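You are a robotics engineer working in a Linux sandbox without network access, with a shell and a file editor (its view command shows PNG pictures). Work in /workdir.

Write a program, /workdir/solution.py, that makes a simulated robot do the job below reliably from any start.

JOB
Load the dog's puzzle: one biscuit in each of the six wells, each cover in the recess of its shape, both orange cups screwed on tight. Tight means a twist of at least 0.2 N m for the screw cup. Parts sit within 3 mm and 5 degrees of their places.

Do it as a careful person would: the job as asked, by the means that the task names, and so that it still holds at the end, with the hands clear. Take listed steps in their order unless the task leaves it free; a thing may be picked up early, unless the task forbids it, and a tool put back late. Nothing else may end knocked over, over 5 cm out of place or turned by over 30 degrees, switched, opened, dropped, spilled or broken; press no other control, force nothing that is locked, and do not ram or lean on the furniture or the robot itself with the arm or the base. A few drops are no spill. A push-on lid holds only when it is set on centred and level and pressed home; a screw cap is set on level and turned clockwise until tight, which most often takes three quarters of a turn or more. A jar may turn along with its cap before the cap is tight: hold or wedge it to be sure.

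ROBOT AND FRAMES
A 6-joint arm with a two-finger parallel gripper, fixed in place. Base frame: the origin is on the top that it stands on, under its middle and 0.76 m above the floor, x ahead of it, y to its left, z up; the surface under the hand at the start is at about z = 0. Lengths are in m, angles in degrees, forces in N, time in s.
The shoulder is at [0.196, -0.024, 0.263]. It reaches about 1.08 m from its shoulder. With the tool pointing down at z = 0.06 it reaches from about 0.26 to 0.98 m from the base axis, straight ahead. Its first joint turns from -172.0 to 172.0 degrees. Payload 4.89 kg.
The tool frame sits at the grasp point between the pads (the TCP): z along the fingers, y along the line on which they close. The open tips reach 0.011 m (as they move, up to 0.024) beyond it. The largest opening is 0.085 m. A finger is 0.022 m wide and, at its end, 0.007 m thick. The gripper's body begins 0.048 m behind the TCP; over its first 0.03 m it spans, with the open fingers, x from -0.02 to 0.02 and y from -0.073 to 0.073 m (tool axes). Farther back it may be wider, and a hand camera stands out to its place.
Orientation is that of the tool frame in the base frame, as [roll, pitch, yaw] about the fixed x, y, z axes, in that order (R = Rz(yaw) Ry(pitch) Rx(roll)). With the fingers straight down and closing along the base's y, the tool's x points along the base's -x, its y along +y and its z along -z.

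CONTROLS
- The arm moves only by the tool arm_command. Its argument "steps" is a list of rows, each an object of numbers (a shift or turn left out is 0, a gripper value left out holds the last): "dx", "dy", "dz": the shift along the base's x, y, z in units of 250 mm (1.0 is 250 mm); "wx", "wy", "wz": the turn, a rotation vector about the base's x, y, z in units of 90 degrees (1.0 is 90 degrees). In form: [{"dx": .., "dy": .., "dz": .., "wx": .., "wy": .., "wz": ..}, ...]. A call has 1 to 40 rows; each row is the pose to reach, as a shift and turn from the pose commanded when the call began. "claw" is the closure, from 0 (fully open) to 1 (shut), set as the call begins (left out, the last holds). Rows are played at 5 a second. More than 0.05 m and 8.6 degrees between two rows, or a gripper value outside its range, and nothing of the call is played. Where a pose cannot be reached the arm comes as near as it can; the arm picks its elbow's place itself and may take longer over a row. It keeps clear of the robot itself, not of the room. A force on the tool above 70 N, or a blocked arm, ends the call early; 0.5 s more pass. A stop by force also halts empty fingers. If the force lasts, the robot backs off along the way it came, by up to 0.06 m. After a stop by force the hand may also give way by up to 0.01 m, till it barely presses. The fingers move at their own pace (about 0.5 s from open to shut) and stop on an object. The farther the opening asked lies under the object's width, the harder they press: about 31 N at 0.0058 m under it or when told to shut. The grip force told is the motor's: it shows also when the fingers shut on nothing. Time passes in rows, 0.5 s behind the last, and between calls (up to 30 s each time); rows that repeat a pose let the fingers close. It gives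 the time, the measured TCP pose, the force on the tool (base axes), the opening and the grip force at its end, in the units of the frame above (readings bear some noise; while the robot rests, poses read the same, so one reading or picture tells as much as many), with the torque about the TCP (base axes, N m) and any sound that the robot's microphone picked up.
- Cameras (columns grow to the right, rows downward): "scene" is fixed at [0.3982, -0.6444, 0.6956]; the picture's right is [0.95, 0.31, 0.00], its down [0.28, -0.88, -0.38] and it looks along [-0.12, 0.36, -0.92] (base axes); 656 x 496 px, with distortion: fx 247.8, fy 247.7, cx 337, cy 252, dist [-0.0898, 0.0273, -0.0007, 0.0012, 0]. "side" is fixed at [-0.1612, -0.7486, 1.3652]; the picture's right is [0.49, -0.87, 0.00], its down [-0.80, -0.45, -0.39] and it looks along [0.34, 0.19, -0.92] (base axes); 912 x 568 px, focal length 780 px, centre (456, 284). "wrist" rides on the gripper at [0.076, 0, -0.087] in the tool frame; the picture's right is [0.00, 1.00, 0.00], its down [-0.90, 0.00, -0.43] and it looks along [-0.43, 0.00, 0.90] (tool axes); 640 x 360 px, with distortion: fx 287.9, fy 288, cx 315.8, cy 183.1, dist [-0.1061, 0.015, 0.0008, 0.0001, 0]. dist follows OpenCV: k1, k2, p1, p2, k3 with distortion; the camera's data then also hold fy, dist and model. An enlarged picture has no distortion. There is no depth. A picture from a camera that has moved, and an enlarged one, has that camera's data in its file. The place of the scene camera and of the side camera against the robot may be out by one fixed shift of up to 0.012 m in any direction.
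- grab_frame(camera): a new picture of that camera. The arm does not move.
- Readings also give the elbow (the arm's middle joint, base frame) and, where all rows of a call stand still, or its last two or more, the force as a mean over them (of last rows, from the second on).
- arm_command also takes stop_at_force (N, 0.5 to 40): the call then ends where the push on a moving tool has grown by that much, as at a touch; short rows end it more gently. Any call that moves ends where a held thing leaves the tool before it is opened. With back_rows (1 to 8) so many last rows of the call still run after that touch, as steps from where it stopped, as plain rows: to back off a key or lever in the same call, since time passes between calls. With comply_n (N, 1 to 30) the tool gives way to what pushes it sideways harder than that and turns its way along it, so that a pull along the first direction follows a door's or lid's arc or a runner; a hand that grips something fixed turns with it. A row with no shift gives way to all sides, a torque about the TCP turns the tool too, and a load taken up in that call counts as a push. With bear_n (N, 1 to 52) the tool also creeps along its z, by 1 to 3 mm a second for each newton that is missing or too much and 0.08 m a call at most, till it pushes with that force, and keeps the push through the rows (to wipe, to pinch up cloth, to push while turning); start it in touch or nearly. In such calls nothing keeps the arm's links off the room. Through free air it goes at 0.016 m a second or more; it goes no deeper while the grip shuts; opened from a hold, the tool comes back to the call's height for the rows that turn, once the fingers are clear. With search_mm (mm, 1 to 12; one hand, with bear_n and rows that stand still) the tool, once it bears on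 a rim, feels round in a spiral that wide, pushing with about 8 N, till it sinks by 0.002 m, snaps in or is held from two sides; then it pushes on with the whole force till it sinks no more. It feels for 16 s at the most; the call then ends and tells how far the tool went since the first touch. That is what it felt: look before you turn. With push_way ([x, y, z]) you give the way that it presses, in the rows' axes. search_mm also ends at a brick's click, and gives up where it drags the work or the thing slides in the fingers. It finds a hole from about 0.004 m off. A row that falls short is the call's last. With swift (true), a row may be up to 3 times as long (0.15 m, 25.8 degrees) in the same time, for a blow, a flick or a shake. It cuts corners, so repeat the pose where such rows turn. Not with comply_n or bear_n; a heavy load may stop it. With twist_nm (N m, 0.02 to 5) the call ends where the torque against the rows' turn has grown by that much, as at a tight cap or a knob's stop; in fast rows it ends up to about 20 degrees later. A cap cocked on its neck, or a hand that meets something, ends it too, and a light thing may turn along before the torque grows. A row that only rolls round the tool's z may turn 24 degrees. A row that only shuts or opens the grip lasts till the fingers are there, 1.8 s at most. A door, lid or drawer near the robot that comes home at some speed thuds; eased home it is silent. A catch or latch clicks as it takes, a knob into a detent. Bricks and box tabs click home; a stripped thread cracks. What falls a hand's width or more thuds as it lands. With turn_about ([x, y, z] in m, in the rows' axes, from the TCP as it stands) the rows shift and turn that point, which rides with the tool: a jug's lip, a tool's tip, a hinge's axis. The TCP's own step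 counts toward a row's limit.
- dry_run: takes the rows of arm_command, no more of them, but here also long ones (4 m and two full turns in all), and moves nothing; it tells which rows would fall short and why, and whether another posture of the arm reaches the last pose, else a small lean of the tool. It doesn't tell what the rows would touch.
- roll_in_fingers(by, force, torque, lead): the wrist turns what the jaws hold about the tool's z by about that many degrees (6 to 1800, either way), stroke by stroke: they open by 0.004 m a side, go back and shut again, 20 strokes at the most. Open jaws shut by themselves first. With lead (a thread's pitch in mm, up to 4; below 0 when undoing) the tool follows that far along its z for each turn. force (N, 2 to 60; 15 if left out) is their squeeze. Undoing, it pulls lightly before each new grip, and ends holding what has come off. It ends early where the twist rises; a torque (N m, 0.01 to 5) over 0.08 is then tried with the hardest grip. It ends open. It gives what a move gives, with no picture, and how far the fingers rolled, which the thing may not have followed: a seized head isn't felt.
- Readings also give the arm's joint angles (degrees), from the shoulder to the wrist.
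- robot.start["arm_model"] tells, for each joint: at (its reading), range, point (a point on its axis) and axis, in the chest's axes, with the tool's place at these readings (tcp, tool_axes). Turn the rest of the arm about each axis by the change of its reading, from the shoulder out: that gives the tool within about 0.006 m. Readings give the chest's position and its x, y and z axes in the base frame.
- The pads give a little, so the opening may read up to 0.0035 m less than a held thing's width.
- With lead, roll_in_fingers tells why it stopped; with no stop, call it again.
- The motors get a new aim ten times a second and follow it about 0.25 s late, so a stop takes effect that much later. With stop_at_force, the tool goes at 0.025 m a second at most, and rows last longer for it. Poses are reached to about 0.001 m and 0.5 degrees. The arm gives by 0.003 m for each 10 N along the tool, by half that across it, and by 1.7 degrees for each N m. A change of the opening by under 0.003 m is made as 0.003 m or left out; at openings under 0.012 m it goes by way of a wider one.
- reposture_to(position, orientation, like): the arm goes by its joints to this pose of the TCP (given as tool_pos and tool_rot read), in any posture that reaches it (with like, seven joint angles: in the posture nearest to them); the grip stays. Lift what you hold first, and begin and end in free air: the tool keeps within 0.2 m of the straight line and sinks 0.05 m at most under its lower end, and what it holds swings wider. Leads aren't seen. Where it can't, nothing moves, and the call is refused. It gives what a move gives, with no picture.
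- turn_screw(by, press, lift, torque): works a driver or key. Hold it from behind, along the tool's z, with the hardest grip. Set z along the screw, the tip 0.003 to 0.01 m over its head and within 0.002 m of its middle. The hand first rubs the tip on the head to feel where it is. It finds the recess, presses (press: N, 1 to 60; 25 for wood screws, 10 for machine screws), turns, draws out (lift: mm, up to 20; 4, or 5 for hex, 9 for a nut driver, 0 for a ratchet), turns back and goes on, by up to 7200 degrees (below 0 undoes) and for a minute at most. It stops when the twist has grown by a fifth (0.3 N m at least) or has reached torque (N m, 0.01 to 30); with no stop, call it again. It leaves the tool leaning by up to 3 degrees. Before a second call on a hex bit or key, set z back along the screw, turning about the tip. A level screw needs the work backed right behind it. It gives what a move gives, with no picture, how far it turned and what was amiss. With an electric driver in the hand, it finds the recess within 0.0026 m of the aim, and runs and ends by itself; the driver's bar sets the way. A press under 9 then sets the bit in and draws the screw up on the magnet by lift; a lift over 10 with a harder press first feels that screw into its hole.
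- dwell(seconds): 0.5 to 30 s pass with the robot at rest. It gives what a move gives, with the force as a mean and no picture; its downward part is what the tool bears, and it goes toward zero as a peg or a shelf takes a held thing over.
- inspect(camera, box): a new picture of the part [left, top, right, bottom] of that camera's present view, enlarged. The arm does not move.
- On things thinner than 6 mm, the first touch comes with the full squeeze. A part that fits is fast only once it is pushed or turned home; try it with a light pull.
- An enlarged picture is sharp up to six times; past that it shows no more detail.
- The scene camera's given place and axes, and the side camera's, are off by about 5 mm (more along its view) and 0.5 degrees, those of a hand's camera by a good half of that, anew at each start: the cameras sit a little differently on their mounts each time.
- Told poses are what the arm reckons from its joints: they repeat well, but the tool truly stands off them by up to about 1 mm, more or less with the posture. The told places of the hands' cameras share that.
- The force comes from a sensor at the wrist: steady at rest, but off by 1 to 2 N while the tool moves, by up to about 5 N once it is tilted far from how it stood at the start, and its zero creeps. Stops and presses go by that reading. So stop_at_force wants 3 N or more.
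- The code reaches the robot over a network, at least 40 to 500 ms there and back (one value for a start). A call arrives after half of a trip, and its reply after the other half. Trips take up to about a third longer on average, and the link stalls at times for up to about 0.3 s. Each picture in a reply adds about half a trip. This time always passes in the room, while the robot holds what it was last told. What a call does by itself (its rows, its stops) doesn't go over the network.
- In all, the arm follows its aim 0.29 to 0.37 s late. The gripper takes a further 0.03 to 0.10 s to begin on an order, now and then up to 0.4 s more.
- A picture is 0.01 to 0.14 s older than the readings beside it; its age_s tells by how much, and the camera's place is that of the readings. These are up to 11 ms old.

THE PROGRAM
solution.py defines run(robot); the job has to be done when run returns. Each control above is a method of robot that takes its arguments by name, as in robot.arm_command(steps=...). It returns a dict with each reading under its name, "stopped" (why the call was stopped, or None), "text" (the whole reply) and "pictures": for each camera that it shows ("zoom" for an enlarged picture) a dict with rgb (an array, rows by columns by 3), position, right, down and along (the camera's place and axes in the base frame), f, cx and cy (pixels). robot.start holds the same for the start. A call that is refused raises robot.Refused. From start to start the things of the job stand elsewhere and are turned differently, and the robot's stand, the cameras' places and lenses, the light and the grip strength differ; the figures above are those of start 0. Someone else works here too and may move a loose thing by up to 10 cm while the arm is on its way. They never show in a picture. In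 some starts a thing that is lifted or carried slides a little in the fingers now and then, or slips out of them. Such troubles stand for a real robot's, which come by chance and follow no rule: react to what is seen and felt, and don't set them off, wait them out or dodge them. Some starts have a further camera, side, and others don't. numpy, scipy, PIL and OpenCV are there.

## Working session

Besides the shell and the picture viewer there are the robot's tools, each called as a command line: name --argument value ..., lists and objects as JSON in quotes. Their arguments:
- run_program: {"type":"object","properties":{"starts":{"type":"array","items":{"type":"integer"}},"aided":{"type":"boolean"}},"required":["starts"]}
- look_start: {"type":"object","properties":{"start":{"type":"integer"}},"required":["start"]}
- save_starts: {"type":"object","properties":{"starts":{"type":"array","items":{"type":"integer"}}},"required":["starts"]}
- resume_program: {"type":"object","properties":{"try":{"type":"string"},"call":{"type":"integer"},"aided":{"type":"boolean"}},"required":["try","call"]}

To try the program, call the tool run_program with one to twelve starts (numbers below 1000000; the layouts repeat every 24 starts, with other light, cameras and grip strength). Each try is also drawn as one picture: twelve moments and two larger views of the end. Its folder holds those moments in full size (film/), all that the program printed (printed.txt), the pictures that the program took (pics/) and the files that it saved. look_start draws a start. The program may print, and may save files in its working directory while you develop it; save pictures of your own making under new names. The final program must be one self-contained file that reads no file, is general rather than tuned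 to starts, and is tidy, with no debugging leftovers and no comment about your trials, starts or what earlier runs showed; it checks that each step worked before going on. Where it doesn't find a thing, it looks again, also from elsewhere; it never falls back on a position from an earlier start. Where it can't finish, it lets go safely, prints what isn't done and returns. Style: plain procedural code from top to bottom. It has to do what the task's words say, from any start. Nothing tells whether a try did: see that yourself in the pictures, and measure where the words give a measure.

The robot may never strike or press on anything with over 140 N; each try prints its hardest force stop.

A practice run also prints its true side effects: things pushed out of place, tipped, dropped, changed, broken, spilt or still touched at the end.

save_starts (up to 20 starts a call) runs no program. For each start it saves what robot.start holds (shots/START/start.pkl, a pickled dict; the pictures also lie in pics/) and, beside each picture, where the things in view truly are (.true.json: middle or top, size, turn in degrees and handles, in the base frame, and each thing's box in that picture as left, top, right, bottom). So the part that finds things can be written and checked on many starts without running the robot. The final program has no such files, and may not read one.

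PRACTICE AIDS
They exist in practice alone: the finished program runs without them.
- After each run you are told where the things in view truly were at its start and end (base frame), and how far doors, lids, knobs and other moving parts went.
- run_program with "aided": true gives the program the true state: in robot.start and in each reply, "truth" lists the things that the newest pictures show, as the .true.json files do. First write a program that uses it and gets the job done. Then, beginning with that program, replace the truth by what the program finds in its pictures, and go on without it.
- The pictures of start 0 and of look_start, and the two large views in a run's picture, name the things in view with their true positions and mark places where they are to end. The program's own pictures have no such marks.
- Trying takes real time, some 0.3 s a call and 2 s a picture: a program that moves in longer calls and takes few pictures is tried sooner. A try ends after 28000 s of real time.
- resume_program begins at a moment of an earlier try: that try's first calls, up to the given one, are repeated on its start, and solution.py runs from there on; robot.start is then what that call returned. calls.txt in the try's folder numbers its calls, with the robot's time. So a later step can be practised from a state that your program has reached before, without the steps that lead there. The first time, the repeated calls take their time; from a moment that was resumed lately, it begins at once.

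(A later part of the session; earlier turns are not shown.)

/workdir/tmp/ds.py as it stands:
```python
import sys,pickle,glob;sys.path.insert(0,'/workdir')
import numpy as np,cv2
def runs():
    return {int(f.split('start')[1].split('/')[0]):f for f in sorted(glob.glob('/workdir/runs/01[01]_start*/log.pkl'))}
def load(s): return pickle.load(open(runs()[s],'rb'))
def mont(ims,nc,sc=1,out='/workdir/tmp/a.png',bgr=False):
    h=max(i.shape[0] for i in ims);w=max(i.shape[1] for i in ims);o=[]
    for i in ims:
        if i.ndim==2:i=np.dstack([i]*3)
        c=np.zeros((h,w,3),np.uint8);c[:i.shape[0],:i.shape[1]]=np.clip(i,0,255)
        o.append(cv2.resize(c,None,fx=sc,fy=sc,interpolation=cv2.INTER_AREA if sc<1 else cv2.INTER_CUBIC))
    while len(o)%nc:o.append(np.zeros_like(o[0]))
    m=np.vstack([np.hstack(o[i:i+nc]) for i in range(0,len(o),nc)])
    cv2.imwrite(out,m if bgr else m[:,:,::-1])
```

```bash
    view = snap()
    if props:
        note_props(view, point)
    note_parts(view, point, 0.8 * span)
    return True


def lookouts():
    """Points round the puzzle to look for parts at; first those to either side of it, as seen from the card."""
    frame = shift(*W.puzzle[:2, 3])
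    frame[:3, :3] = (W.puzzle if W.card is None else W.card)[:3, :3]
    spots = [(0.33, 0), (-0.33, 0), (0, 0), (0.3, -0.2), (-0.3, -0.2), (0.45, 0.1), (-0.45, 0.1), (0, -0.28),
             (0.3, 0.25), (-0.3, 0.25), (0.55, -0.15), (-0.55, -0.15)]
    return [apply(frame, [*spot, 0]) for spot in spots]


def measure_part(part, views):
    """Fits a part's whole pose to close views; tells whether they show it there."""
    screens = screens_for(part)
    poses = np.concatenate([tilts_of(levelled(part.pose), part.kind), [part.pose]])
    pose, score = search(part.kind, views, poses, 0.0025, 0.0004, FREE, screens)
    pose, share = refine(part.kind, views, pose, 0.001, FREE, screens)
    ground = ground_under(pose[:3, 3])
    if tilt_of(pose) < 4 and abs(pose[2, 3] - ground) < 0.004:
        pose = levelled(pose)
        pose[2, 3] = ground
        pose = refine(part.kind, views, pose, 0.002, FLAT, screens)[0]
    if score < (0.18 if part.kind == "biscuit" else 0.4) or share < 0.6 or pose[2, 3] < ground - 0.021:
        return False
    part.pose = pose
    return True


# ---------------------------------------------------------------- finding the puzzle and the card

def well_pose(name, height):
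    return W.puzzle @ shift(*WELLS[name], height)


def set_puzzle(pose):
    """Notes the puzzle's place; what is already in it has moved with it."""
    for part in W.parts:
        if part.well:
            part.pose = pose @ inverse(W.puzzle) @ part.pose
    W.puzzle = pose


def look_around(swing):
    """Four pictures from high up, the hand turned by a quarter between them."""
    posture = posture_of(W.tool)
    high = np.r_[posture[0] + swing, min(posture[1], 0.7), 0.40, 0, 0, posture[5]]
    follow(sweep(posture, np.r_[posture[:2], max(posture[2], 0.33), posture[3:]]))
    views = []
    for spin in np.array([135, 45, -45, -135]) * (1 if posture[5] > 0 else -1):
        high[5] = spin
        follow(sweep(posture_of(W.tool), high))
        views.append(snap())
    return views


def spot_puzzle(views, centre, half, calibrate=False):
    """Searches the views for the puzzle; tells whether they show it."""
    poses = pose_grid(shift(*centre[:2]), half, 0.02, range(0, 180, 10))
    rough, _ = search("puzzle sketch", views, poses, 0.012, 0.004)
    screens = STAND + card_solids()
    pose, _ = max((search("puzzle", views, np.array([rough @ turn(z=yaw)]), 0.008, 0.002, screens=screens)
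                   for yaw in (0, 180)), key=lambda fit: fit[1])
    pose, share = refine("puzzle", views, pose, 0.006, screens=screens, calibrate=calibrate)
    if share > 0.55:
        set_puzzle(pose)
    return share > 0.55


def spot_card(views, poses):
    pose, score = search("card", views, poses, 0.015, 0.002)
    if score > 0.3:
        W.card = refine("card", views, pose, 0.004)[0] @ inverse(CARD_FACE)
    return score > 0.3


def note_white(views):
    """Takes the camera's colour cast from the puzzle's bare wood."""
    bare = apply(W.puzzle, [[x, y, PUZZLE_TOP] for x in (-0.044, 0.044) for y in (-0.08, -0.01, 0, 0.01, 0.08)])
    wood = [colours_at(view, bare)[in_picture(view, project(view, bare)) & ~hidden(bare, view.camera[:3, 3], view.hand)]
            for view in views]
    W.white = np.median(np.vstack(wood), axis=0) - WOOD


def find_scene():
    """Finds the puzzle, and the card that faces it, before the arm swings far."""
    for swing in (0, 8, 25, -45):
        views = look_around(swing)
        if spot_puzzle(views, W.tool[:3, 3], 0.6, calibrate=True):
            note_white(views)
            poses = pose_grid(W.puzzle @ CARD_FACE, 0.42, 0.02, range(0, 360, 5))
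            towards = np.einsum("nij,ni->nj", poses[:, :3, :3], W.puzzle[:3, 3] - poses[:, :3, 3])
            if spot_card(views, poses[(towards[:, 1] < 0) & (abs(towards[:, 0]) < 0.28)]):
                return
    if W.puzzle is None:
        raise Missing("the puzzle was not found")


def calibrate_camera():
    """Measures how the hand camera sits on its mount, from near and far views of the puzzle."""
    for _ in range(3):
        views, before, facing = [], W.mount_error, unit(W.tool[:3, 0] * [1, 1, 0])
        for span, yaw in ((0.33, 0), (0.16, 0), (0.16, 120), (0.16, 240)):
            if look_at(apply(W.puzzle, [0, 0, PUZZLE_TOP]), span, facing=apply(turn(z=yaw), facing), strictness=0.2):
                views.append(snap())
        pose, _ = refine("puzzle", views, W.puzzle, 0.006, screens=screens_for(), calibrate=True)
        pose, share = refine("puzzle", views, pose, 0.002, screens=screens_for(), calibrate=True)
        if share > 0.85:
            set_puzzle(pose)
            return
        W.mount_error = before
        find_puzzle_again()


def find_puzzle_again():
    for slant in ((0, 0, -1), (0.4, 0, -1), (0, 0.4, -1), (-0.3, -0.3, -1)):
        if look_at(W.puzzle[:3, 3], 0.38, slant) and spot_puzzle([snap()], W.puzzle[:3, 3], 0.24):
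            return
    raise Failed("the puzzle was lost from sight")


def check_puzzle():
    """Measures the puzzle anew from close by; tells whether it is still where it was."""
    view, screens = snap(), screens_for()
    pose, share = refine("puzzle", [view], W.puzzle, 0.005, screens=screens)
    pose, share = refine("puzzle", [view], pose, 0.002, RAISED, screens)
    if share > 0.65 and abs(pose[2, 3]) < 0.004:
        set_puzzle(pose)
        return True
    find_puzzle_again()
    return False


E
sed -i 's/^NECKS = ("far neck", "near neck")$/NECKS = ("far neck", "near neck")\nCOUNTS = {"biscuit": len(WELLS), "cup": len(NECKS)}/' src/a_geometry.py
cat > src/f_grasp.py <<'E'
# ---------------------------------------------------------------- taking a part

# For each way to hold a part: its width, the opening to come down with, and the height of the tips on it.
HOLDS = {"waist": (0.019, 0.032, 0.002), "ends": (0.040, 0.053, 0.002), "knob": (0.018, 0.036, 0.013),
         "cup": (0.059, 0.076, 0.007)}
STAND_OFF, SQUEEZE = 0.04, 0.006


def grasp_pose(pose, hold, yaw, lean, higher):
    """The tool on a part: closing across `yaw`, leaning about the closing line, its lowest corner centred."""
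    width, _, height = HOLDS[hold]
    dip = 0.011 * np.sin(np.radians(lean))
    tips = pose @ turn(z=yaw) @ shift(-dip, 0, height + higher + abs(dip)) @ turn(y=lean) @ POINTING_DOWN
    return tips @ shift(z=-tip_reach(width))


def grasps_for(part):
    """Ways to take the part with a clear hand, as (hold, tool pose), the best first."""
    if part.kind == "biscuit":
        ways = [("waist", 0, 0), ("waist", 180, 0), ("ends", 90, 30), ("ends", 270, 30)]
        leans, lifts, strain = range(-40, 41, 8), np.arange(5) * 0.0015, 0.5
    else:
        ways = [("cup" if part.kind == "cup" else "knob", yaw, 0) for yaw in range(0, 360, 15)]
        leans, lifts, strain = range(-24, 25, 6), (0, 0.003), 1.5
    choices = []
    for (hold, yaw, cost), lean, higher in product(ways, leans, lifts):
        pose = grasp_pose(part.pose, hold, yaw, lean, higher)
        cost += strain * abs(lean) + 0.3 * (180 - tilt_of(pose)) + 4000 * higher + 0.04 * wrist_turn(pose)
        cost += sum(60 / (1 + (angle_between(pose, miss) / 15) ** 2) for miss in part.misses)
        choices.append((cost, hold, pose))
    solids, clear = obstacles(part), []
    for cost, hold, pose in sorted(choices, key=lambda choice: choice[0]):
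        if len(clear) >= 12 and cost > min(choice[0] for choice in clear):
            break
        width, opening, _ = HOLDS[hold]
        gap = min(clearance(pose, hand_spheres(opening), solids), clearance(pose, hand_spheres(width), solids))
        if gap > 0.0005 and clearance(pose @ shift(z=-STAND_OFF), hand_spheres(opening), solids) > 0.002:
            sides = clearance(shift(z=0.002) @ pose, hand_spheres(opening + 0.005), solids)
            clear.append((cost + 6000 * max(0.0, 0.003 - sides), hold, pose))
    return [choice[1:] for choice in sorted(clear, key=lambda choice: choice[0])]


def approach(part):
    """Brings the open hand in front of the best grasp that the arm can reach."""
    for hold, pose in grasps_for(part)[:12]:
        if travel(pose @ shift(z=-STAND_OFF), HOLDS[hold][1], then=[pose]):
            return hold, pose
    part.misses.append(W.tool)
    raise Failed(f"there is no clear way to take the {part.kind}")


def close_look(part):
    return snap_close(apply(part.pose, [0, 0, 0.01]), 0.036 if part.kind == "biscuit" else 0.05)


def locate(kind):
    """Finds a loose part of this kind and leaves the hand camera close over it; gives it and the view."""
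    places, doubtful = [(place, span) for span in (0.36, 0.25) for place in lookouts()], []
    while True:
        parts = [part for part in loose(kind) if sum(distance(part.pose, pose) < 0.02 for pose in doubtful) < 2]
        if W.fell_at is not None:
            place, W.fell_at = W.fell_at, None
            survey(place, 0.28)
        elif parts and len(doubtful) < 20:
            expected = parts[0]
            doubtful.append(expected.pose)
            if survey(expected.pose[:3, 3], 0.2):
                part = next((part for part in loose(kind) if distance(part.pose, expected.pose) < 0.03), expected)
                forget(part)
                view = close_look(part)
                if measure_part(part, [view]):
                    W.parts.append(part)
                    return part, view
        elif places:
            survey(*places.pop(0))
        else:
            raise Missing(f"no loose {kind} was found")


def take(kind):
    """Takes a loose part of this kind and lifts it."""
    part, view = locate(kind)
    approach(part)
    if not measure_part(part, [view, close_look(part)]):
        raise Failed(f"the {kind} is no longer where it was")
    hold, pose = approach(part)
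    width, opening, _ = HOLDS[hold]
    part.misses.append(pose)
    if feel_to(pose):
        if distance(W.tool, pose) > 0.003:
            follow(line(W.tool, pose @ shift(z=-STAND_OFF), 0.015))
            raise Failed(f"the fingers met something beside the {kind}")
        rise(0.001)
    set_opening(width - SQUEEZE)
    if abs(W.opening - width) > 0.0035:
        set_opening(opening)
        follow(line(W.tool, pose @ shift(z=-STAND_OFF), 0.015))
        raise Failed(f"the fingers missed the {kind}")
    W.held, W.hold, W.grip = part, hold, inverse(W.tool) @ part.pose
    W.grip[1, 3] *= tilt_of(W.grip) < 0
    W.empty_opening = width - SQUEEZE + 0.0015
    rise(0.03)


def check_grip():
    """Measures how the part sits in the fingers, where it may have slid or turned."""
    kind = W.held.kind
    view = snap_close(apply(W.tool @ W.grip, [0, 0, 0.01]), 0.03 if kind == "biscuit" else 0.04)
    view.camera, view.hand = inverse(W.tool) @ view.camera, hand_solids(W.opening)
    fits = [refine(kind, [view], W.grip, 0.0015)]
    for spread in (0.002, 0.004, 0.004, 0.007):
        slid, _ = search(kind, [view], np.array([W.grip]), spread, 0.0004, SLIDING)
        slid, share = refine(kind, [view], slid, 0.001, SLIDING)
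        fits.append((slid, share - 0.12))
    grip, share = max(fits, key=lambda fit: fit[1])
    if share > 0.35:
        W.grip = grip


def release():
    """Lets go of the held part where it is and draws the hand back."""
    W.held.pose, W.held = W.tool @ W.grip, None
    set_opening(HOLDS[W.hold][1])
    follow(line(W.tool, W.tool @ shift(z=-STAND_OFF), 0.015))


def tidy_hand():
    """Puts what the hand holds back where it lay, or else down where it is, and draws the hand up."""
    if W.held is not None:
        travel(shift(z=0.025) @ W.held.pose @ inverse(W.grip))
        feel_to(shift(z=-0.003 - (W.tool @ W.grip)[2, 3]) @ W.tool, 4.0)
        release()
    if W.tool[2, 3] < 0.09:
        rise(0.09 - W.tool[2, 3])


E
sed -i '/W.grip\[1, 3\] \*= /d' src/f_grasp.py
python - <<'E'
s=open('/workdir/src/g_job.py').read()
i=s.index("# ---------------------------------------------------------------- loading the puzzle")
card=s[:i].replace('''            pinch = card @ CARD_FACE @ shift(0, SHEET - 0.002, -0.0015) @ turn(x=-90) @ turn(z=yaw)
            pinch[:3, :3] = pinch[:3, :3] @ POINTING_DOWN
''','''            pinch = card @ CARD_FACE @ shift(0, SHEET - 0.002, -0.0015) @ turn(x=-90) @ turn(z=yaw) @ POINTING_DOWN
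''').replace("survey(max(lookouts()[:2], key=np.linalg.norm), 0.36)","survey(max(lookouts()[:2], key=np.linalg.norm), 0.36, props=True)")
open('/workdir/src/g_card.py','w').write(card)
E
rm src/g_job.py
cat > src/h_job.py <<'E'
# ---------------------------------------------------------------- loading the puzzle

TIGHT_TWIST = 0.32


def line_up(goals_now):
    """Carries the held part over its place and measures both again till they agree.

    goals_now gives the tool poses that would put the part in its place; the chosen one is returned.
    """
    def over(goal):
        return shift(z=CARRY_HEIGHT + 0.001 - (goal @ W.grip)[2, 3]) @ goal

    for _ in range(5):
        for goal in sorted(goals_now(), key=lambda goal: 180 - tilt_of(goal) + 0.1 * wrist_turn(goal)):
            if travel(over(goal), then=[goal]):
                break
        else:
            raise Failed(f"there is no clear way to bring the {W.held.kind} to its place")
        check_grip()
        if check_puzzle():
            better = min(goals_now(), key=lambda other: angle_between(other, goal))
            if distance(better, goal) < 0.006 and angle_between(better, goal) < 6:
                follow(line(W.tool, shift(z=0.014) @ better, 0.008, 2.0))
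                return better
    raise Failed(f"the {W.held.kind} could not be lined up with its place")


def lower_into(goals_now, slack):
    """Lowers the held part till it is within `slack` of the depth of its place, feeling for the hole if need be."""
    for _ in range(4):
        goal = line_up(goals_now)
        feel_to(goal, 4.0)
        if W.tool[2, 3] - goal[2, 3] > slack:
            note(W.robot.arm_command(steps=[{}] * 3, bear_n=8, search_mm=4, push_way=[0, 0, -1]))
        if W.tool[2, 3] - goal[2, 3] < slack:
            return
        rise(0.02)
    raise Failed(f"the {W.held.kind} would not go into its place")


def reach_over(well, height, opening):
    """Brings the upright hand over a well; gives the pose that has its tips at this height there."""
    tips = [well_pose(well, height) @ turn(z=yaw) @ POINTING_DOWN for yaw in range(0, 360, 15)]
    for pose in sorted(tips, key=wrist_turn):
        pose = pose @ shift(z=-tip_reach(opening))
        if travel(shift(z=CARRY_HEIGHT + 0.006 - height) @ pose, opening, then=[pose]):
            return pose
    raise Failed(f"there is no clear way to the {well} well")


def sits_home(well, top):
    """Touches what sits on a well with the shut fingers; tells whether its top is at this height."""
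    pose = reach_over(well, top, 0.0)
    touched = feel_to(shift(z=-0.005) @ pose, 3.0)
    proud = W.tool[2, 3] - pose[2, 3]
    rise(0.025)
    return touched and proud < 0.0018


def holds_biscuit(well):
    """Looks straight into a well, and notes the biscuit if one lies in it."""
    for _ in range(2):
        if look_at(well_pose(well, WELL_FLOOR)[:3, 3], 0.17, strictness=2.0) and check_puzzle():
            break
    floor = well_pose(well, WELL_FLOOR)
    view = snap_close(floor[:3, 3], 0.034)
    pose, score = search("biscuit", [view], pose_grid(floor, 0.004, 0.001, range(0, 180, 4)), 0.0012, 0.0005)
    pose, share = refine("biscuit", [view], pose, 0.001)
    if score < 0.1 or share < 0.55:
        return False
    W.parts = [part for part in W.parts if part.well or distance(part.pose, well_pose(well, PUZZLE_TOP)) > 0.02]
    W.parts.append(SimpleNamespace(kind="biscuit", pose=pose, score=1.0, well=well, misses=[]))
    return True


def take_biscuit():
    """Takes a biscuit by its waist; one that can only be had by its ends is first rested on the puzzle."""
    def rests():
        return [W.puzzle @ shift(x, 0, PUZZLE_TOP - 0.003) @ turn(z=yaw) @ inverse(W.grip)
                for x in (-0.044, 0.044) for yaw in range(0, 360, 30)]

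    for _ in range(3):
        take("biscuit")
        if W.hold == "waist":
            return
        part = W.held
        feel_to(line_up(rests), 4.0)
        release()
        part.misses, part.score = [], 1.0
    raise Failed("no biscuit could be taken by its waist")


def load_biscuit(well):
    def goals_now():
        middle = apply(W.grip, [0, 0, BISCUIT_TOP / 2])
        mouth = well_pose(well, (NECK_TOP if well in NECKS else LEDGE) - 0.0005)
        return [mouth @ turn(z=yaw) @ POINTING_DOWN @ shift(*-middle) for yaw in range(0, 360, 30)]

    if W.mishaps and holds_biscuit(well):
        return
    take_biscuit()
    lower_into(goals_now, 0.0025)
    let_fall()
    set_opening(W.opening + 0.006)
    rise(0.04)
    if not holds_biscuit(well):
        raise Failed("the biscuit does not lie in its well")
    W.fell_at = None


def fit_cover(kind):
    def goals_now():
        sides = COVERS[kind][0] or 12
        return [well_pose(kind, LEDGE - 0.002) @ turn(z=360 * side / sides) @ inverse(W.grip) for side in range(sides)]

    take(kind)
    cover = W.held
    lower_into(goals_now, 0.005)
    release()
    if not sits_home(kind, LEDGE + KNOB_TOP):
        raise Failed("the cover does not sit down in its recess")
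    cover.well = kind


def twist_tight():
    """Turns the cup in small steps, bearing on it to hold the puzzle, till the wrist reads a tight twist."""
    set_opening(0.0)
    note(W.robot.arm_command(steps=[{}] * 3, bear_n=12))
    slack = W.reply["moment"][2]
    for _ in range(25):
        note(W.robot.arm_command(steps=[{"wz": -2 / 90}] * 3, bear_n=12))
        twist = W.reply["moment"][2] - slack
        if twist > TIGHT_TWIST:
            break
    set_opening(HOLDS["cup"][1])
    return twist > TIGHT_TWIST


def screw_cup(neck):
    def goals_now():
        return [well_pose(neck, NECK_TOP - 0.008) @ turn(z=yaw) @ inverse(W.grip) for yaw in range(0, 360, 30)]

    take("cup")
    cup, (_, opening, tips) = W.held, HOLDS["cup"]
    lower_into(goals_now, 0.005)
    release()
    for _ in range(3):
        feel_to(reach_over(neck, cup.pose[2, 3] - W.puzzle[2, 3] + tips + 0.002, opening))
        note(W.robot.roll_in_fingers(by=720, force=25, torque=0.08, lead=CUP_PITCH_MM))
        tight = twist_tight()
        rise(0.04)
        cup.pose = well_pose(neck, CUP_HOME)
        if tight:
            break
    check_puzzle()
    if tight and sits_home(neck, CUP_HOME + CUP_TOP):
        cup.well = neck
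        return
    feel_to(reach_over(neck, CUP_HOME + tips + 0.006, opening))
    note(W.robot.roll_in_fingers(by=-720, force=25, lead=-CUP_PITCH_MM))
    set_opening(opening)
    rise(0.04)
    raise Failed("the cup did not screw down tight")


def attempt(step, well, tries=7):
    """Does one step of the job, beginning it anew after a mishap; tells whether it worked."""
    for _ in range(tries):
        try:
            tidy_hand()
            step(well)
            return True
        except (Failed, W.robot.Refused) as trouble:
            print(f"At the {well} well: {trouble}.")
            W.mishaps += 1
            if isinstance(trouble, Missing):
                break
    return False


def load_puzzle(undone):
    """Does the steps in the order that the card gives, striking each from `undone` once it is checked."""
    find_scene()
    make_room()
    calibrate_camera()
    for place in lookouts()[:2]:
        survey(place, 0.36, props=True)
    # The wells farthest from the biscuits come first, so that no biscuit is carried over a full well.
    source = np.median([part.pose[:3, 3] for part in loose("biscuit")[:6]] or [W.arm.axis], axis=0)
    wells = sorted(WELLS, key=lambda well: -np.linalg.norm(well_pose(well, 0)[:3, 3] - source))
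    for well in wells + wells:
        if ("biscuit", well) in undone and attempt(load_biscuit, well):
            undone.remove(("biscuit", well))
    for well in WELLS:
        if ("biscuit", well) not in undone and attempt(screw_cup if well in NECKS else fit_cover, well):
            undone.remove(("cup" if well in NECKS else "cover", well))


def run(robot):
    vars(W).update(robot=robot, arm=arm_measures(robot.start), random=np.random.default_rng(0), mountings=[],
                   mount_error=np.eye(4), puzzle=None, card=None, card_home=None, props={}, prop_scores={},
                   parts=[], held=None, fell_at=None, mishaps=0)
    note(robot.start)
    W.lens = make_view(robot.start["pictures"]["wrist"])
    undone = [(thing, well) for well in WELLS for thing in ("biscuit", "cup" if well in NECKS else "cover")]
    for step in (lambda: load_puzzle(undone), tidy_hand, put_card_back, lambda: rise(0.06)):
        try:
            step()
        except (Failed, robot.Refused) as trouble:
            print(f"Stopped: {trouble}.")
    for thing, well in undone:
        print(f"Not done: the {thing} of the {well} well.")
    if not undone:
        print("The puzzle is loaded.")
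E
cat >> src/g_card.py <<'E'
def put_card_back():
    if W.card_home is not None:
        slide_card(W.card_home)


E
cat > src/z_debug.py <<'E'


# ---- development harness (not part of the final program)
import pickle as _pk, time as _time
np.set_printoptions(precision=1, suppress=True, linewidth=220)
_log = open("log.txt", "w"); _depth = [0]; _dump = []; _truth = {}
def _f(x):
    if isinstance(x, np.ndarray) and x.shape == (4, 4):
        return f"<{x[0,3]*1e3:.1f} {x[1,3]*1e3:.1f} {x[2,3]*1e3:.1f} y{np.degrees(np.arctan2(x[1,0],x[0,0])):.1f} t{min(tilt_of(x),180-tilt_of(x)):.1f}>"
    if isinstance(x, np.ndarray): return str(x * 1e3) if x.size < 7 else f"arr{x.shape}"
    if isinstance(x, (float, np.floating)): return f"{x:.4g}"
    if isinstance(x, SimpleNamespace): return f"{x.kind}{_f(x.pose)}s{x.score:.2f}" if hasattr(x, "kind") else f"v{getattr(x,'n','')}"
    if isinstance(x, (tuple, list)): return "(" + ",".join(map(_f, x[:8])) + ")"
    return "fn" if callable(x) else str(x)
def _w(*a): print(" " * _depth[0], *a, file=_log, flush=True)
def _wrap(name, quiet_in=(), short=None, silent=False):
    g = globals()[name]
    def f(*a, **k):
        mute = silent or any(n in _stack for n in quiet_in)
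        if not mute and short is None: _w(f"[{W.reply.get('t',0) if hasattr(W,'reply') else 0:.0f}s #{_calls[0]}]", name, *map(_f, a))
        _stack.append(name); _depth[0] += 1
        try: r = g(*a, **k)
        except Failed as e:
            if not mute and not getattr(e, "told", 0): _w("FAILED", name, e); e.told = 1
            raise
        finally: _stack.pop(); _depth[0] -= 1
        if not mute and short is not None: _w(name, short(a, r))
        elif not mute and r is not None: _w(" ->", name, _f(r))
        return r
    globals()[name] = f
_stack = []; _calls = [0]
def _true_held():
    if not _truth.get("t") or W.held is None: return ""
    c = apply(W.tool @ W.grip, [0, 0, {"biscuit": .006, "cup": .0115}.get(W.held.kind, .0155)])
    t = min(_truth["t"], key=lambda t: np.linalg.norm(np.array(t["centre"]) - c))
    return f"TRUE {t['name']} d{(np.array(t['centre']) - c) * 1e3} tilt {t.get('tilt')} yaw {t.get('yaw')} est {_f(W.tool @ W.grip)}"
for _n in "find_scene make_room slide_card calibrate_camera survey load_biscuit fit_cover screw_cup take line_up find_puzzle_again twist_tight".split(): _wrap(_n)
for _n in "parts_in note_props check_puzzle".split(): _wrap(_n, silent=True)
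_wrap("search", ("parts_in", "note_props", "check_grip"), lambda a, r: f"{a[0]} {_f(a[1])} {_f(r)}")
_wrap("refine", ("parts_in",), lambda a, r: f"{a[0]} {_f(r)}")
_wrap("note_parts", (), lambda a, r: " ".join(f"{p.kind[:3]}({p.pose[0,3]*1e3:.0f},{p.pose[1,3]*1e3:.0f} {p.score:.2f})" for p in W.parts if not p.well))
_wrap("approach", (), lambda a, r: f"{_f(r)} {posture_of(r[1])}")
_wrap("look_at", (), lambda a, r: f"{r} {posture_of(W.tool)}")
_wrap("holds_biscuit", (), lambda a, r: f"{a[0]} {r}")
_wrap("measure_part", (), lambda a, r: f"{r}")
_wrap("sits_home", (), lambda a, r: f"{a[0]} {r}")
_wrap("feel_to", (), lambda a, r: f"{r} goal {_f(a[0])} at {_f(W.tool)} F {W.reply['wrist_force']}")
_wrap("check_grip", (), lambda a, r: f"grip {_f(W.grip)} {W.opening} {_true_held()}")
_wrap("set_opening", (), lambda a, r: f"{a[0]:.4f} -> {W.opening} {W.reply['grasp_force']}N")
_mv = make_view
def make_view(picture):
    v = _mv(picture); v.n = _calls[0]
    _dump.append(dict(n=v.n, stack=list(_stack), pic={k: x for k, x in picture.items() if k != "rgb"}, tool=W.tool, opening=W.opening,
                      he=W.mount_error, puzzle=W.puzzle, card=W.card, props=dict(W.props), grip=W.grip.copy() if W.held else None, white=getattr(W, "white", None),
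                      held=W.held.kind if W.held else None, parts=[(p.kind, p.pose, p.score, p.well) for p in W.parts], truth=_truth.get("t")))
    return v
_SKIP = ("t:", "tool_rot", "joint", "elbow", "chest", "wrist_force", "picture")
class _Robot:
    def __init__(s, r): s.r = r; s.start = r.start; s.Refused = r.Refused
    def __getattr__(s, n):
        def f(**k):
            _calls[0] += 1
            try: r = getattr(s.r, n)(**k)
            except s.Refused as e: _w("REFUSED", n, e); raise
            if r.get("truth"): _truth["t"] = r["truth"]
            tx = " ".join(l for l in r["text"].split("\n") if not l.startswith(_SKIP))
            if n == "roll_in_fingers" or "search_mm" in k: _w("!!", f"#{_calls[0]}", n, tx[:700])
            elif "bear_n" in k: _w("bear", r["tool_pos"], r["tool_rot"][2], r["moment"], r.get("mean force"), r["stopped"] or "")
            elif (r.get("stopped") and "as was asked" not in r["stopped"]) or "out of reach" in tx or "sound" in tx or "thud" in tx or "heard" in tx:
                _w("!!", f"#{_calls[0]}", n, tx[:400])
            if n == "dry_run" and "would fall short" in r["text"]: _w("dry:", r["text"][:130].replace("\n", " "))
            return r
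        return f
_run = run
def run(robot):
    t0, c0 = _time.time(), _time.process_time()
    try: _run(_Robot(robot))
    finally:
        _w("END", f"robot {W.reply.get('t')} real {_time.time() - t0:.0f} cpu {_time.process_time() - c0:.0f} calls {_calls[0]} pics {len(_dump)}")
        _pk.dump(_dump, open("dump.pkl", "wb"))
E
./build.sh; sed -i 's/lost_at=None/fell_at=None,mishaps=0/' tmp/lib.py
cat > tmp/t6.py <<'E'
from lib import *
D=dump('013')
for e in D:
    if e['stack'][-1:]==['survey'] and e['n'] in (176,) or (e['stack'][-1:]==['survey'] and np.linalg.norm(e['tool'][:2,3]-[.5,-.35])<0.14 and e['n']>176 and e['n']<300):
        v=restore(e);t=time.time()
        print(e['n'],e['file'][-14:],fp(W.tool),[(fp(p.pose),round(p.score,2)) for p in parts_in(v,'biscuit',np.array([.475,-.35,0]),0.16)],time.time()-t)
for e in D:
    if 'holds_biscuit' in e['stack'] and 'zoom' in e['file']:
        v=restore(e)
        for well in WELLS:
            floor=well_pose(well,WELL_FLOOR)
            if in_picture(v,project(v,floor[:3,3]),100):
                pose, score = search("biscuit", [v], pose_grid(floor, 0.004, 0.001, range(0, 180, 4)), 0.0012, 0.0005)
                print(well,score,refine("biscuit", [v], pose, 0.001)[1])
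E
cd tmp; python t6.py
```

```text
176 /207_wrist.png <513.2 -384.3 128.9 y139.7 t14.8> [('<472.7 -351.4 36.0 y90.6 t0.0>', np.float64(0.51)), ('<471.5 -351.5 36.0 y90.9 t5.4>', np.float64(0.51))] 1.437119960784912
211 /246_wrist.png <548.9 -309.5 256.7 y-127.7 t15.4> [('<469.0 -351.4 36.4 y89.6 t18.0>', np.float64(0.46)), ('<474.3 -352.8 36.4 y91.1 t8.3>', np.float64(0.46))] 1.2929363250732422
238 /276_wrist.png <428.1 -296.4 99.7 y-134.9 t14.8> [('<471.4 -350.9 36.0 y92.5 t5.7>', np.float64(0.49))] 1.352132797241211
256 /296_wrist.png <549.8 -310.0 256.4 y-127.4 t14.9> [('<467.2 -349.9 37.6 y88.0 t30.0>', np.float64(0.46))] 1.2951569557189941
283 /325_wrist.png <428.0 -296.2 99.2 y-135.0 t14.9> [('<472.1 -350.8 36.0 y91.0 t3.8>', np.float64(0.49))] 1.3417339324951172
pentagon 0.35053963151486195 0.8235294117647058
hexagon 0.2989392125125554 0.8235294117647058
far neck 0.3822345825325685 0.7941176470588235
near neck 0.2662412569114724 0.8088235294117647
square 0.32388149869960425 0.8235294117647058
```

run_program --starts '[48,49,50,51]' --aided true

```text
start 48: the program ran to its end; ended at 891 s after 536 calls; force stops 0; side effects: none; picture: runs/014_start48/film.png
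truly, at the start (base frame, m): dog puzzle middle [0.329, -0.508, 0.024], turned -85.0 degrees; bone biscuit middle [0.331, -0.182, 0.016], turned 133.0 degrees; bone biscuit middle [0.204, -0.285, 0.006], turned -162.0 degrees; bone biscuit middle [0.41, -0.092, 0.016], turned -1.0 degrees; bone biscuit middle [0.229, -0.089, 0.011], turned -92.0 degrees; bone biscuit middle [0.232, -0.166, 0.015], turned 57.0 degrees; bone biscuit middle [0.285, -0.239, 0.016], turned 74.0 degrees; square cover middle [0.298, -0.925, 0.026], turned -90.0 degrees; pentagon cover middle [0.323, -0.714, 0.026], turned -8.0 degrees; round cover middle [0.319, -0.802, 0.026], turned -172.0 degrees; hexagon cover middle [0.402, -0.925, 0.026], turned -90.0 degrees; screw cup middle [0.208, -0.767, 0.012], turned -128.0 degrees; screw cup middle [0.402, -0.825, 0.022], turned -90.0 degrees; biscuit board middle [0.335, -0.196, 0.005], turned -91.0 degrees; leaflet middle [0.597, -0.479, 0.133], turned -88.0 degrees
truly, at the end (base frame, m): dog puzzle middle [0.33, -0.507, 0.024], turned -86.0 degrees; bone biscuit middle [0.381, -0.591, 0.015], turned 94.0 degrees; bone biscuit middle [0.373, -0.502, 0.015], turned -133.0 degrees; bone biscuit middle [0.29, -0.599, 0.015], turned -56.0 degrees; bone biscuit middle [0.229, -0.089, 0.011], turned -92.0 degrees; bone biscuit middle [0.369, -0.417, 0.015], turned 94.0 degrees; bone biscuit middle [0.285, -0.508, 0.015], turned 65.0 degrees; square cover middle [0.368, -0.416, 0.045], turned -85.0 degrees; pentagon cover middle [0.382, -0.588, 0.045], turned -14.0 degrees; round cover middle [0.319, -0.802, 0.026], turned -172.0 degrees; hexagon cover middle [0.292, -0.598, 0.045], turned -145.0 degrees; screw cup middle [0.374, -0.503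, 0.048], turned 71.0 degrees; screw cup middle [0.285, -0.51, 0.048], turned 102.0 degrees; leaflet middle [0.597, -0.479, 0.133], turned -88.0 degrees; biscuit board middle [0.335, -0.196, 0.005], turned -91.0 degrees; cover board middle [0.35, -0.825, 0.005], turned -90.0 degrees
At the pentagon well: the biscuit is no longer where it was.
At the near neck well: the biscuit does not lie in its well.
At the round well: there is no clear way to take the biscuit.
At the round well: there is no clear way to take the biscuit.
At the round well: there is no clear way to take the biscuit.
At the round well: there is no clear way to take the biscuit.
At the round well: there is no clear way to take the biscuit.
At the round well: there is no clear way to take the biscuit.
At the round well: there is no clear way to take the biscuit.
At the round well: there is no clear way to take the biscuit.
At the round well: there is no clear way to take the biscuit.
At the round well: there is no clear way to take the biscuit.
At the round well: there is no clear way to take the biscuit.
At the round well: there is no clear way to take the biscuit.
At the round well: there is no clear way to take the biscuit.
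At the round well: there is no clear way to take the biscuit.
At the hexagon well: the hexagon could not be lined up with its place.
Not done: the biscuit of the round well.
Not done: the cover of the round well.

start 49: the program ran to its end; ended at 806 s after 425 calls; force stops 0; side effects: none; picture: runs/014_start49/film.png
truly, at the start (base frame, m): dog puzzle middle [0.513, -0.367, 0.024], turned 1.0 degrees; bone biscuit middle [0.11, -0.329, 0.016], turned 96.0 degrees; bone biscuit middle [0.117, -0.415, 0.016], turned 132.0 degrees; bone biscuit middle [0.326, -0.491, 0.006], turned -80.0 degrees; bone biscuit middle [0.187, -0.464, 0.012], turned 114.0 degrees; bone biscuit middle [0.165, -0.307, 0.016], turned -40.0 degrees; bone biscuit middle [0.27, -0.493, 0.006], turned 21.0 degrees; square cover middle [0.925, -0.402, 0.026], turned 0.0 degrees; pentagon cover middle [0.737, -0.305, 0.026], turned -44.0 degrees; round cover middle [0.825, -0.402, 0.026], turned 0.0 degrees; hexagon cover middle [0.925, -0.298, 0.026], turned 0.0 degrees; screw cup middle [0.732, -0.45, 0.022], turned 137.0 degrees; screw cup middle [0.825, -0.298, 0.022], turned 0.0 degrees; leaflet middle [0.492, -0.104, 0.133], turned -5.0 degrees; pepper mill middle [0.523, 0.094, 0.09], turned 103.0 degrees; pillar candle middle [0.609, 0.069, 0.067], turned 1.0 degrees
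truly, at the end (base frame, m): dog puzzle middle [0.512, -0.365, 0.024], turned 0.0 degrees; bone biscuit middle [0.602, -0.412, 0.015], turned 121.0 degrees; bone biscuit middle [0.512, -0.319, 0.015], turned -179.0 degrees; bone biscuit middle [0.424, -0.322, 0.015], turned -60.0 degrees; bone biscuit middle [0.426, -0.409, 0.015], turned 148.0 degrees; bone biscuit middle [0.601, -0.321, 0.015], turned 2.0 degrees; bone biscuit middle [0.514, -0.411, 0.015], turned 60.0 degrees; square cover middle [0.424, -0.321, 0.045], turned -90.0 degrees; pentagon cover middle [0.604, -0.319, 0.045], turned -72.0 degrees; round cover middle [0.425, -0.411, 0.045], turned -26.0 degrees; hexagon cover middle [0.601, -0.41, 0.045], turned 0.0 degrees; screw cup middle [0.512, -0.32, 0.048], turned -52.0 degrees; screw cup middle [0.513, -0.41, 0.048], turned 157.0 degrees; leaflet middle [0.495, -0.103, 0.133], turned -6.0 degrees
At the hexagon well: the biscuit is no longer where it was.
The puzzle is loaded.

start 50: the program ran to its end; ended at 1271 s after 627 calls; force stops 0; side effects: none; picture: runs/014_start50/film.png
truly, at the start (base frame, m): dog puzzle middle [0.58, -0.35, 0.024], turned 180.0 degrees; bone biscuit middle [0.8, -0.238, 0.011], turned 12.0 degrees; bone biscuit middle [0.751, -0.341, 0.012], turned 105.0 degrees; bone biscuit middle [0.874, -0.253, 0.016], turned 92.0 degrees; bone biscuit middle [0.934, -0.295, 0.016], turned 4.0 degrees; bone biscuit middle [1.05, -0.241, 0.006], turned 157.0 degrees; bone biscuit middle [0.896, -0.363, 0.016], turned 169.0 degrees; square cover middle [0.175, -0.298, 0.026], turned 180.0 degrees; pentagon cover middle [0.365, -0.437, 0.026], turned 95.0 degrees; round cover middle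 [0.333, -0.206, 0.016], turned 98.0 degrees; hexagon cover middle [0.175, -0.402, 0.026], turned 180.0 degrees; screw cup middle [0.375, -0.298, 0.022], turned 180.0 degrees; screw cup middle [0.216, -0.474, 0.018], turned -2.0 degrees; cover board middle [0.275, -0.35, 0.005], turned 180.0 degrees
truly, at the end (base frame, m): dog puzzle middle [0.579, -0.348, 0.024], turned -180.0 degrees; bone biscuit middle [0.58, -0.303, 0.015], turned -3.0 degrees; bone biscuit middle [0.669, -0.395, 0.015], turned 119.0 degrees; bone biscuit middle [0.579, -0.394, 0.015], turned 59.0 degrees; bone biscuit middle [0.49, -0.393, 0.015], turned -30.0 degrees; bone biscuit middle [1.048, -0.243, 0.006], turned 153.0 degrees; bone biscuit middle [0.491, -0.303, 0.015], turned 150.0 degrees; square cover middle [0.667, -0.393, 0.045], turned -90.0 degrees; pentagon cover middle [0.488, -0.395, 0.045], turned 109.0 degrees; round cover middle [0.333, -0.206, 0.016], turned 98.0 degrees; hexagon cover middle [0.491, -0.304, 0.045], turned -120.0 degrees; screw cup middle [0.579, -0.393, 0.048], turned 5.0 degrees; screw cup middle [0.579, -0.303, 0.048], turned -151.0 degrees; leaflet middle [0.687, -0.594, 0.133], turned -179.0 degrees; cover board middle [0.275, -0.35, 0.005], turned -180.0 degrees; biscuit board middle [0.885, -0.35, 0.005], turned 180.0 degrees
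At the square well: the fingers missed the biscuit.
At the square well: the fingers missed the biscuit.
At the round well: the fingers missed the biscuit.
At the round well: the fingers missed the biscuit.
At the round well: the fingers missed the biscuit.
At the round well: the fingers missed the biscuit.
At the round well: the fingers missed the biscuit.
At the round well: the fingers missed the biscuit.
At the round well: the fingers missed the biscuit.
At the round well: the fingers missed the biscuit.
At the round well: the fingers missed the biscuit.
At the round well: the fingers missed the biscuit.
At the round well: the fingers missed the biscuit.
At the round well: the fingers missed the biscuit.
At the round well: the fingers missed the biscuit.
At the round well: the fingers missed the biscuit.
Not done: the biscuit of the round well.
Not done: the cover of the round well.

start 51: the program ran to its end; ended at 1780 s after 1039 calls; force stops 38, the hardest at 70 N; side effects: dog biscuit1 broken; dog base is still touched; picture: runs/014_start51/film.png
truly, at the start (base frame, m): dog puzzle middle [0.369, 0.073, 0.024], turned 141.0 degrees; bone biscuit middle [0.118, 0.168, 0.006], turned -57.0 degrees; bone biscuit middle [0.09, 0.41, 0.012], turned -43.0 degrees; bone biscuit middle [0.175, 0.376, 0.016], turned -35.0 degrees; bone biscuit middle [0.052, 0.311, 0.016], turned -6.0 degrees; bone biscuit middle [0.137, 0.323, 0.016], turned 160.0 degrees; bone biscuit middle [0.002, 0.35, 0.006], turned -88.0 degrees; square cover middle [0.476, -0.185, 0.016], turned 130.0 degrees; pentagon cover middle [0.633, 0.001, 0.026], turned -39.0 degrees; round cover middle [0.587, -0.129, 0.026], turned -146.0 degrees; hexagon cover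 middle [0.726, -0.158, 0.026], turned -45.0 degrees; screw cup middle [0.511, -0.09, 0.022], turned -45.0 degrees; screw cup middle [0.655, -0.087, 0.022], turned -45.0 degrees; leaflet middle [0.586, 0.299, 0.133], turned -43.0 degrees; pepper mill middle [0.717, 0.404, 0.09], turned 54.0 degrees; drinking glass middle [0.649, 0.469, 0.055], turned 49.0 degrees
truly, at the end (base frame, m): dog puzzle middle [0.296, 0.031, 0.073], turned 134.0 degrees; bone biscuit middle [0.279, 0.123, 0.085], turned -136.0 degrees; bone biscuit middle [0.328, 0.062, 0.053], turned -102.0 degrees; bone biscuit middle [0.398, -0.005, 0.044], turned -77.0 degrees; bone biscuit middle [0.263, 0.0, 0.074], turned -103.0 degrees; bone biscuit middle [0.327, -0.059, 0.053], turned 124.0 degrees; bone biscuit middle [0.272, 0.001, 0.084], turned 108.0 degrees; square cover middle [0.481, 0.053, 0.016], turned -172.0 degrees; pentagon cover middle [0.645, -0.009, 0.026], turned -39.0 degrees; round cover middle [0.473, 0.119, 0.016], turned -62.0 degrees; hexagon cover middle [0.284, 0.125, 0.108], turned -57.0 degrees; screw cup middle [0.274, -0.001, 0.108], turned -8.0 degrees; screw cup middle [0.4, 0.128, 0.012], turned -152.0 degrees; leaflet middle [0.586, 0.299, 0.133], turned -43.0 degrees; biscuit board middle [0.187, 0.308, 0.005], turned -45.0 degrees; drinking glass middle [0.649, 0.469, 0.055], turned 49.0 degrees
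At the far neck well: the biscuit does not lie in its well.
At the pentagon well: the fingers missed the biscuit.
At the pentagon well: the fingers missed the biscuit.
At the pentagon well: the fingers missed the biscuit.
At the pentagon well: the fingers missed the biscuit.
At the pentagon well: the fingers missed the biscuit.
At the pentagon well: the fingers missed the biscuit.
At the pentagon well: the fingers missed the biscuit.
At the hexagon well: the fingers missed the biscuit.
At the hexagon well: the biscuit is no longer where it was.
At the hexagon well: the fingers missed the biscuit.
At the hexagon well: the fingers missed the biscuit.
At the hexagon well: the biscuit could not be lined up with its place.
At the pentagon well: no loose biscuit was found.
At the far neck well: there is no clear way to the far neck well.
At the far neck well: there is no clear way to bring the cup to its place.
At the far neck well: the puzzle was lost from sight.
At the far neck well: there is no clear way to bring the cup to its place.
At the far neck well: there is no clear way to bring the cup to its place.
At the far neck well: there is no clear way to bring the cup to its place.
At the far neck well: there is no clear way to bring the cup to its place.
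At the near neck well: the cup slipped out of the fingers.
At the near neck well: the puzzle was lost from sight.
At the near neck well: the puzzle was lost from sight.
At the near neck well: the puzzle was lost from sight.
At the near neck well: the puzzle was lost from sight.
At the near neck well: there is no clear way to take the cup.
At the near neck well: there is no clear way to take the cup.
Not done: the biscuit of the pentagon well.
Not done: the cover of the pentagon well.
Not done: the cup of the far neck well.
Not done: the cup of the near neck well.
```

```bash
cd /workdir/runs; tail -qn1 014_*/log.txt; cd 014_start51; grep -n -E 'load_biscuit|fit_cover|screw_cup|FAILED|!!' log.txt | cut -c1-260 | head -90
```

```text
 END robot 890.5 real 1374 cpu 76 calls 536 pics 169
 END robot 805.9 real 1205 cpu 47 calls 425 pics 105
 END robot 1270.7 real 1801 cpu 79 calls 627 pics 158
 END robot 1780.3 real 3601 cpu 172 calls 1039 pics 259
35: [54s #33] load_biscuit square
71: [92s #58] load_biscuit round
107: [127s #83] load_biscuit far neck
143:  FAILED load_biscuit the biscuit does not lie in its well
144: [162s #108] load_biscuit far neck
190: [206s #140] load_biscuit near neck
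230: [247s #169] load_biscuit pentagon
255:   FAILED take the fingers missed the biscuit
256: [274s #187] load_biscuit pentagon
281:   FAILED take the fingers missed the biscuit
282: [304s #205] load_biscuit pentagon
307:   FAILED take the fingers missed the biscuit
308: [331s #223] load_biscuit pentagon
333:   FAILED take the fingers missed the biscuit
334: [361s #241] load_biscuit pentagon
359:   FAILED take the fingers missed the biscuit
360: [388s #259] load_biscuit pentagon
385:   FAILED take the fingers missed the biscuit
386: [418s #277] load_biscuit pentagon
411:   FAILED take the fingers missed the biscuit
412: [448s #295] load_biscuit hexagon
437:   FAILED take the fingers missed the biscuit
438: [477s #313] load_biscuit hexagon
459:   FAILED take the biscuit is no longer where it was
460: [494s #325] load_biscuit hexagon
492:   FAILED take the fingers missed the biscuit
493: [525s #347] load_biscuit hexagon
518:   FAILED take the fingers missed the biscuit
519: [557s #365] load_biscuit hexagon
584:   FAILED line_up the biscuit could not be lined up with its place
587: [605s #407] load_biscuit hexagon
627: [645s #436] load_biscuit pentagon
736:   FAILED take no loose biscuit was found
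737: [927s #531] fit_cover square
769: [968s #556] fit_cover round
798:  !! #575 arm_command tool_pos: [0.4656, 0.0554, 0.0658] mean force: [-0.42, 0.42, 7.38] moment: [-0.02, -0.13, 0.0] opening: 0.0173 grasp_force: 23.1 the tool went since the first touch: [-0.0006, 0.0016, -0.005] stopped in row 3: it sank and bears again,
802: [1008s #581] fit_cover hexagon
831:  !! #600 arm_command tool_pos: [0.3273, 0.1648, 0.066] mean force: [-1.62, 1.0, 7.26] moment: [-0.04, -0.01, -0.02] opening: 0.0173 grasp_force: 22.5 the tool went since the first touch: [-0.0004, 0.0007, -0.0008] stopped in row 3: it sank and bears again
835: [1053s #606] screw_cup far neck
866:  !! #630 roll_in_fingers tool_pos: [0.3242, 0.0476, 0.0575] moment: [-0.08, 0.01, -0.04] opening: 0.058 grasp_force: 36.4 fingers rolled: 306.0 strokes: 9 stopped: the arm has no room for the strokes
895:    !! #658 arm_command tool_pos: [0.3239, 0.0402, 0.0547] mean force: [-18.0, -0.46, 41.8] moment: [-0.08, -0.06, 0.02] opening: 0.0667 grasp_force: 0.0 stops so far: 27, the hardest at 70 N stopped in row 1: the force on the tool passed its limit at 70 N
899:  !! #663 roll_in_fingers tool_pos: [0.3431, 0.0396, 0.0845] moment: [-0.09, -0.02, 0.0] opening: 0.0373 grasp_force: 0.0 stops so far: 28, the hardest at 70 N stopped: the force on the tool passed its limit at 70 N (the readings are from after the stop); 
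931:  !! #696 roll_in_fingers tool_pos: [0.3401, 0.04, 0.0619] mean force: [-1.56, 0.1, 0.03] moment: [-0.03, -0.06, 0.01] opening: 0.0 grasp_force: 30.5 stops so far: 36, the hardest at 70 N fingers rolled: 0.0 strokes: 0 stopped: the grip shut on nothing
970:  FAILED screw_cup there is no clear way to the far neck well
971: [1320s #729] screw_cup far neck
989:   FAILED line_up there is no clear way to bring the cup to its place
992: [1349s #747] screw_cup far neck
1047:     FAILED find_puzzle_again the puzzle was lost from sight
1050: [1399s #782] screw_cup far neck
1074:   FAILED line_up there is no clear way to bring the cup to its place
1077: [1426s #803] screw_cup far neck
1094:   FAILED line_up there is no clear way to bring the cup to its place
1097: [1450s #820] screw_cup far neck
1121:   FAILED line_up there is no clear way to bring the cup to its place
1124: [1476s #841] screw_cup far neck
1148:   FAILED line_up there is no clear way to bring the cup to its place
1151: [1503s #862] screw_cup near neck
1182:      !! #883 arm_command tool_pos: [0.3104, 0.0092, 0.2799] moment: [-0.07, -0.04, 0.0] opening: 0.0531 grasp_force: 0.1 the upper arm leant on something, up to 39 N heard: thud hardest press of base, trunk or arm so far: 37 N stops so far: 41, the harde
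1183:      FAILED look_at the cup slipped out of the fingers
1184: [1530s #883] screw_cup near neck
1235:     FAILED find_puzzle_again the puzzle was lost from sight
1238: [1591s #922] screw_cup near neck
1292:     FAILED find_puzzle_again the puzzle was lost from sight
1295: [1656s #962] screw_cup near neck
1342:     FAILED find_puzzle_again the puzzle was lost from sight
1345: [1708s #996] screw_cup near neck
1392:     FAILED find_puzzle_again the puzzle was lost from sight
1396: [1770s #1030] screw_cup near neck
1406:    FAILED approach there is no clear way to take the cup
1407: [1773s #1034] screw_cup near neck
1417:    FAILED approach there is no clear way to take the cup
```

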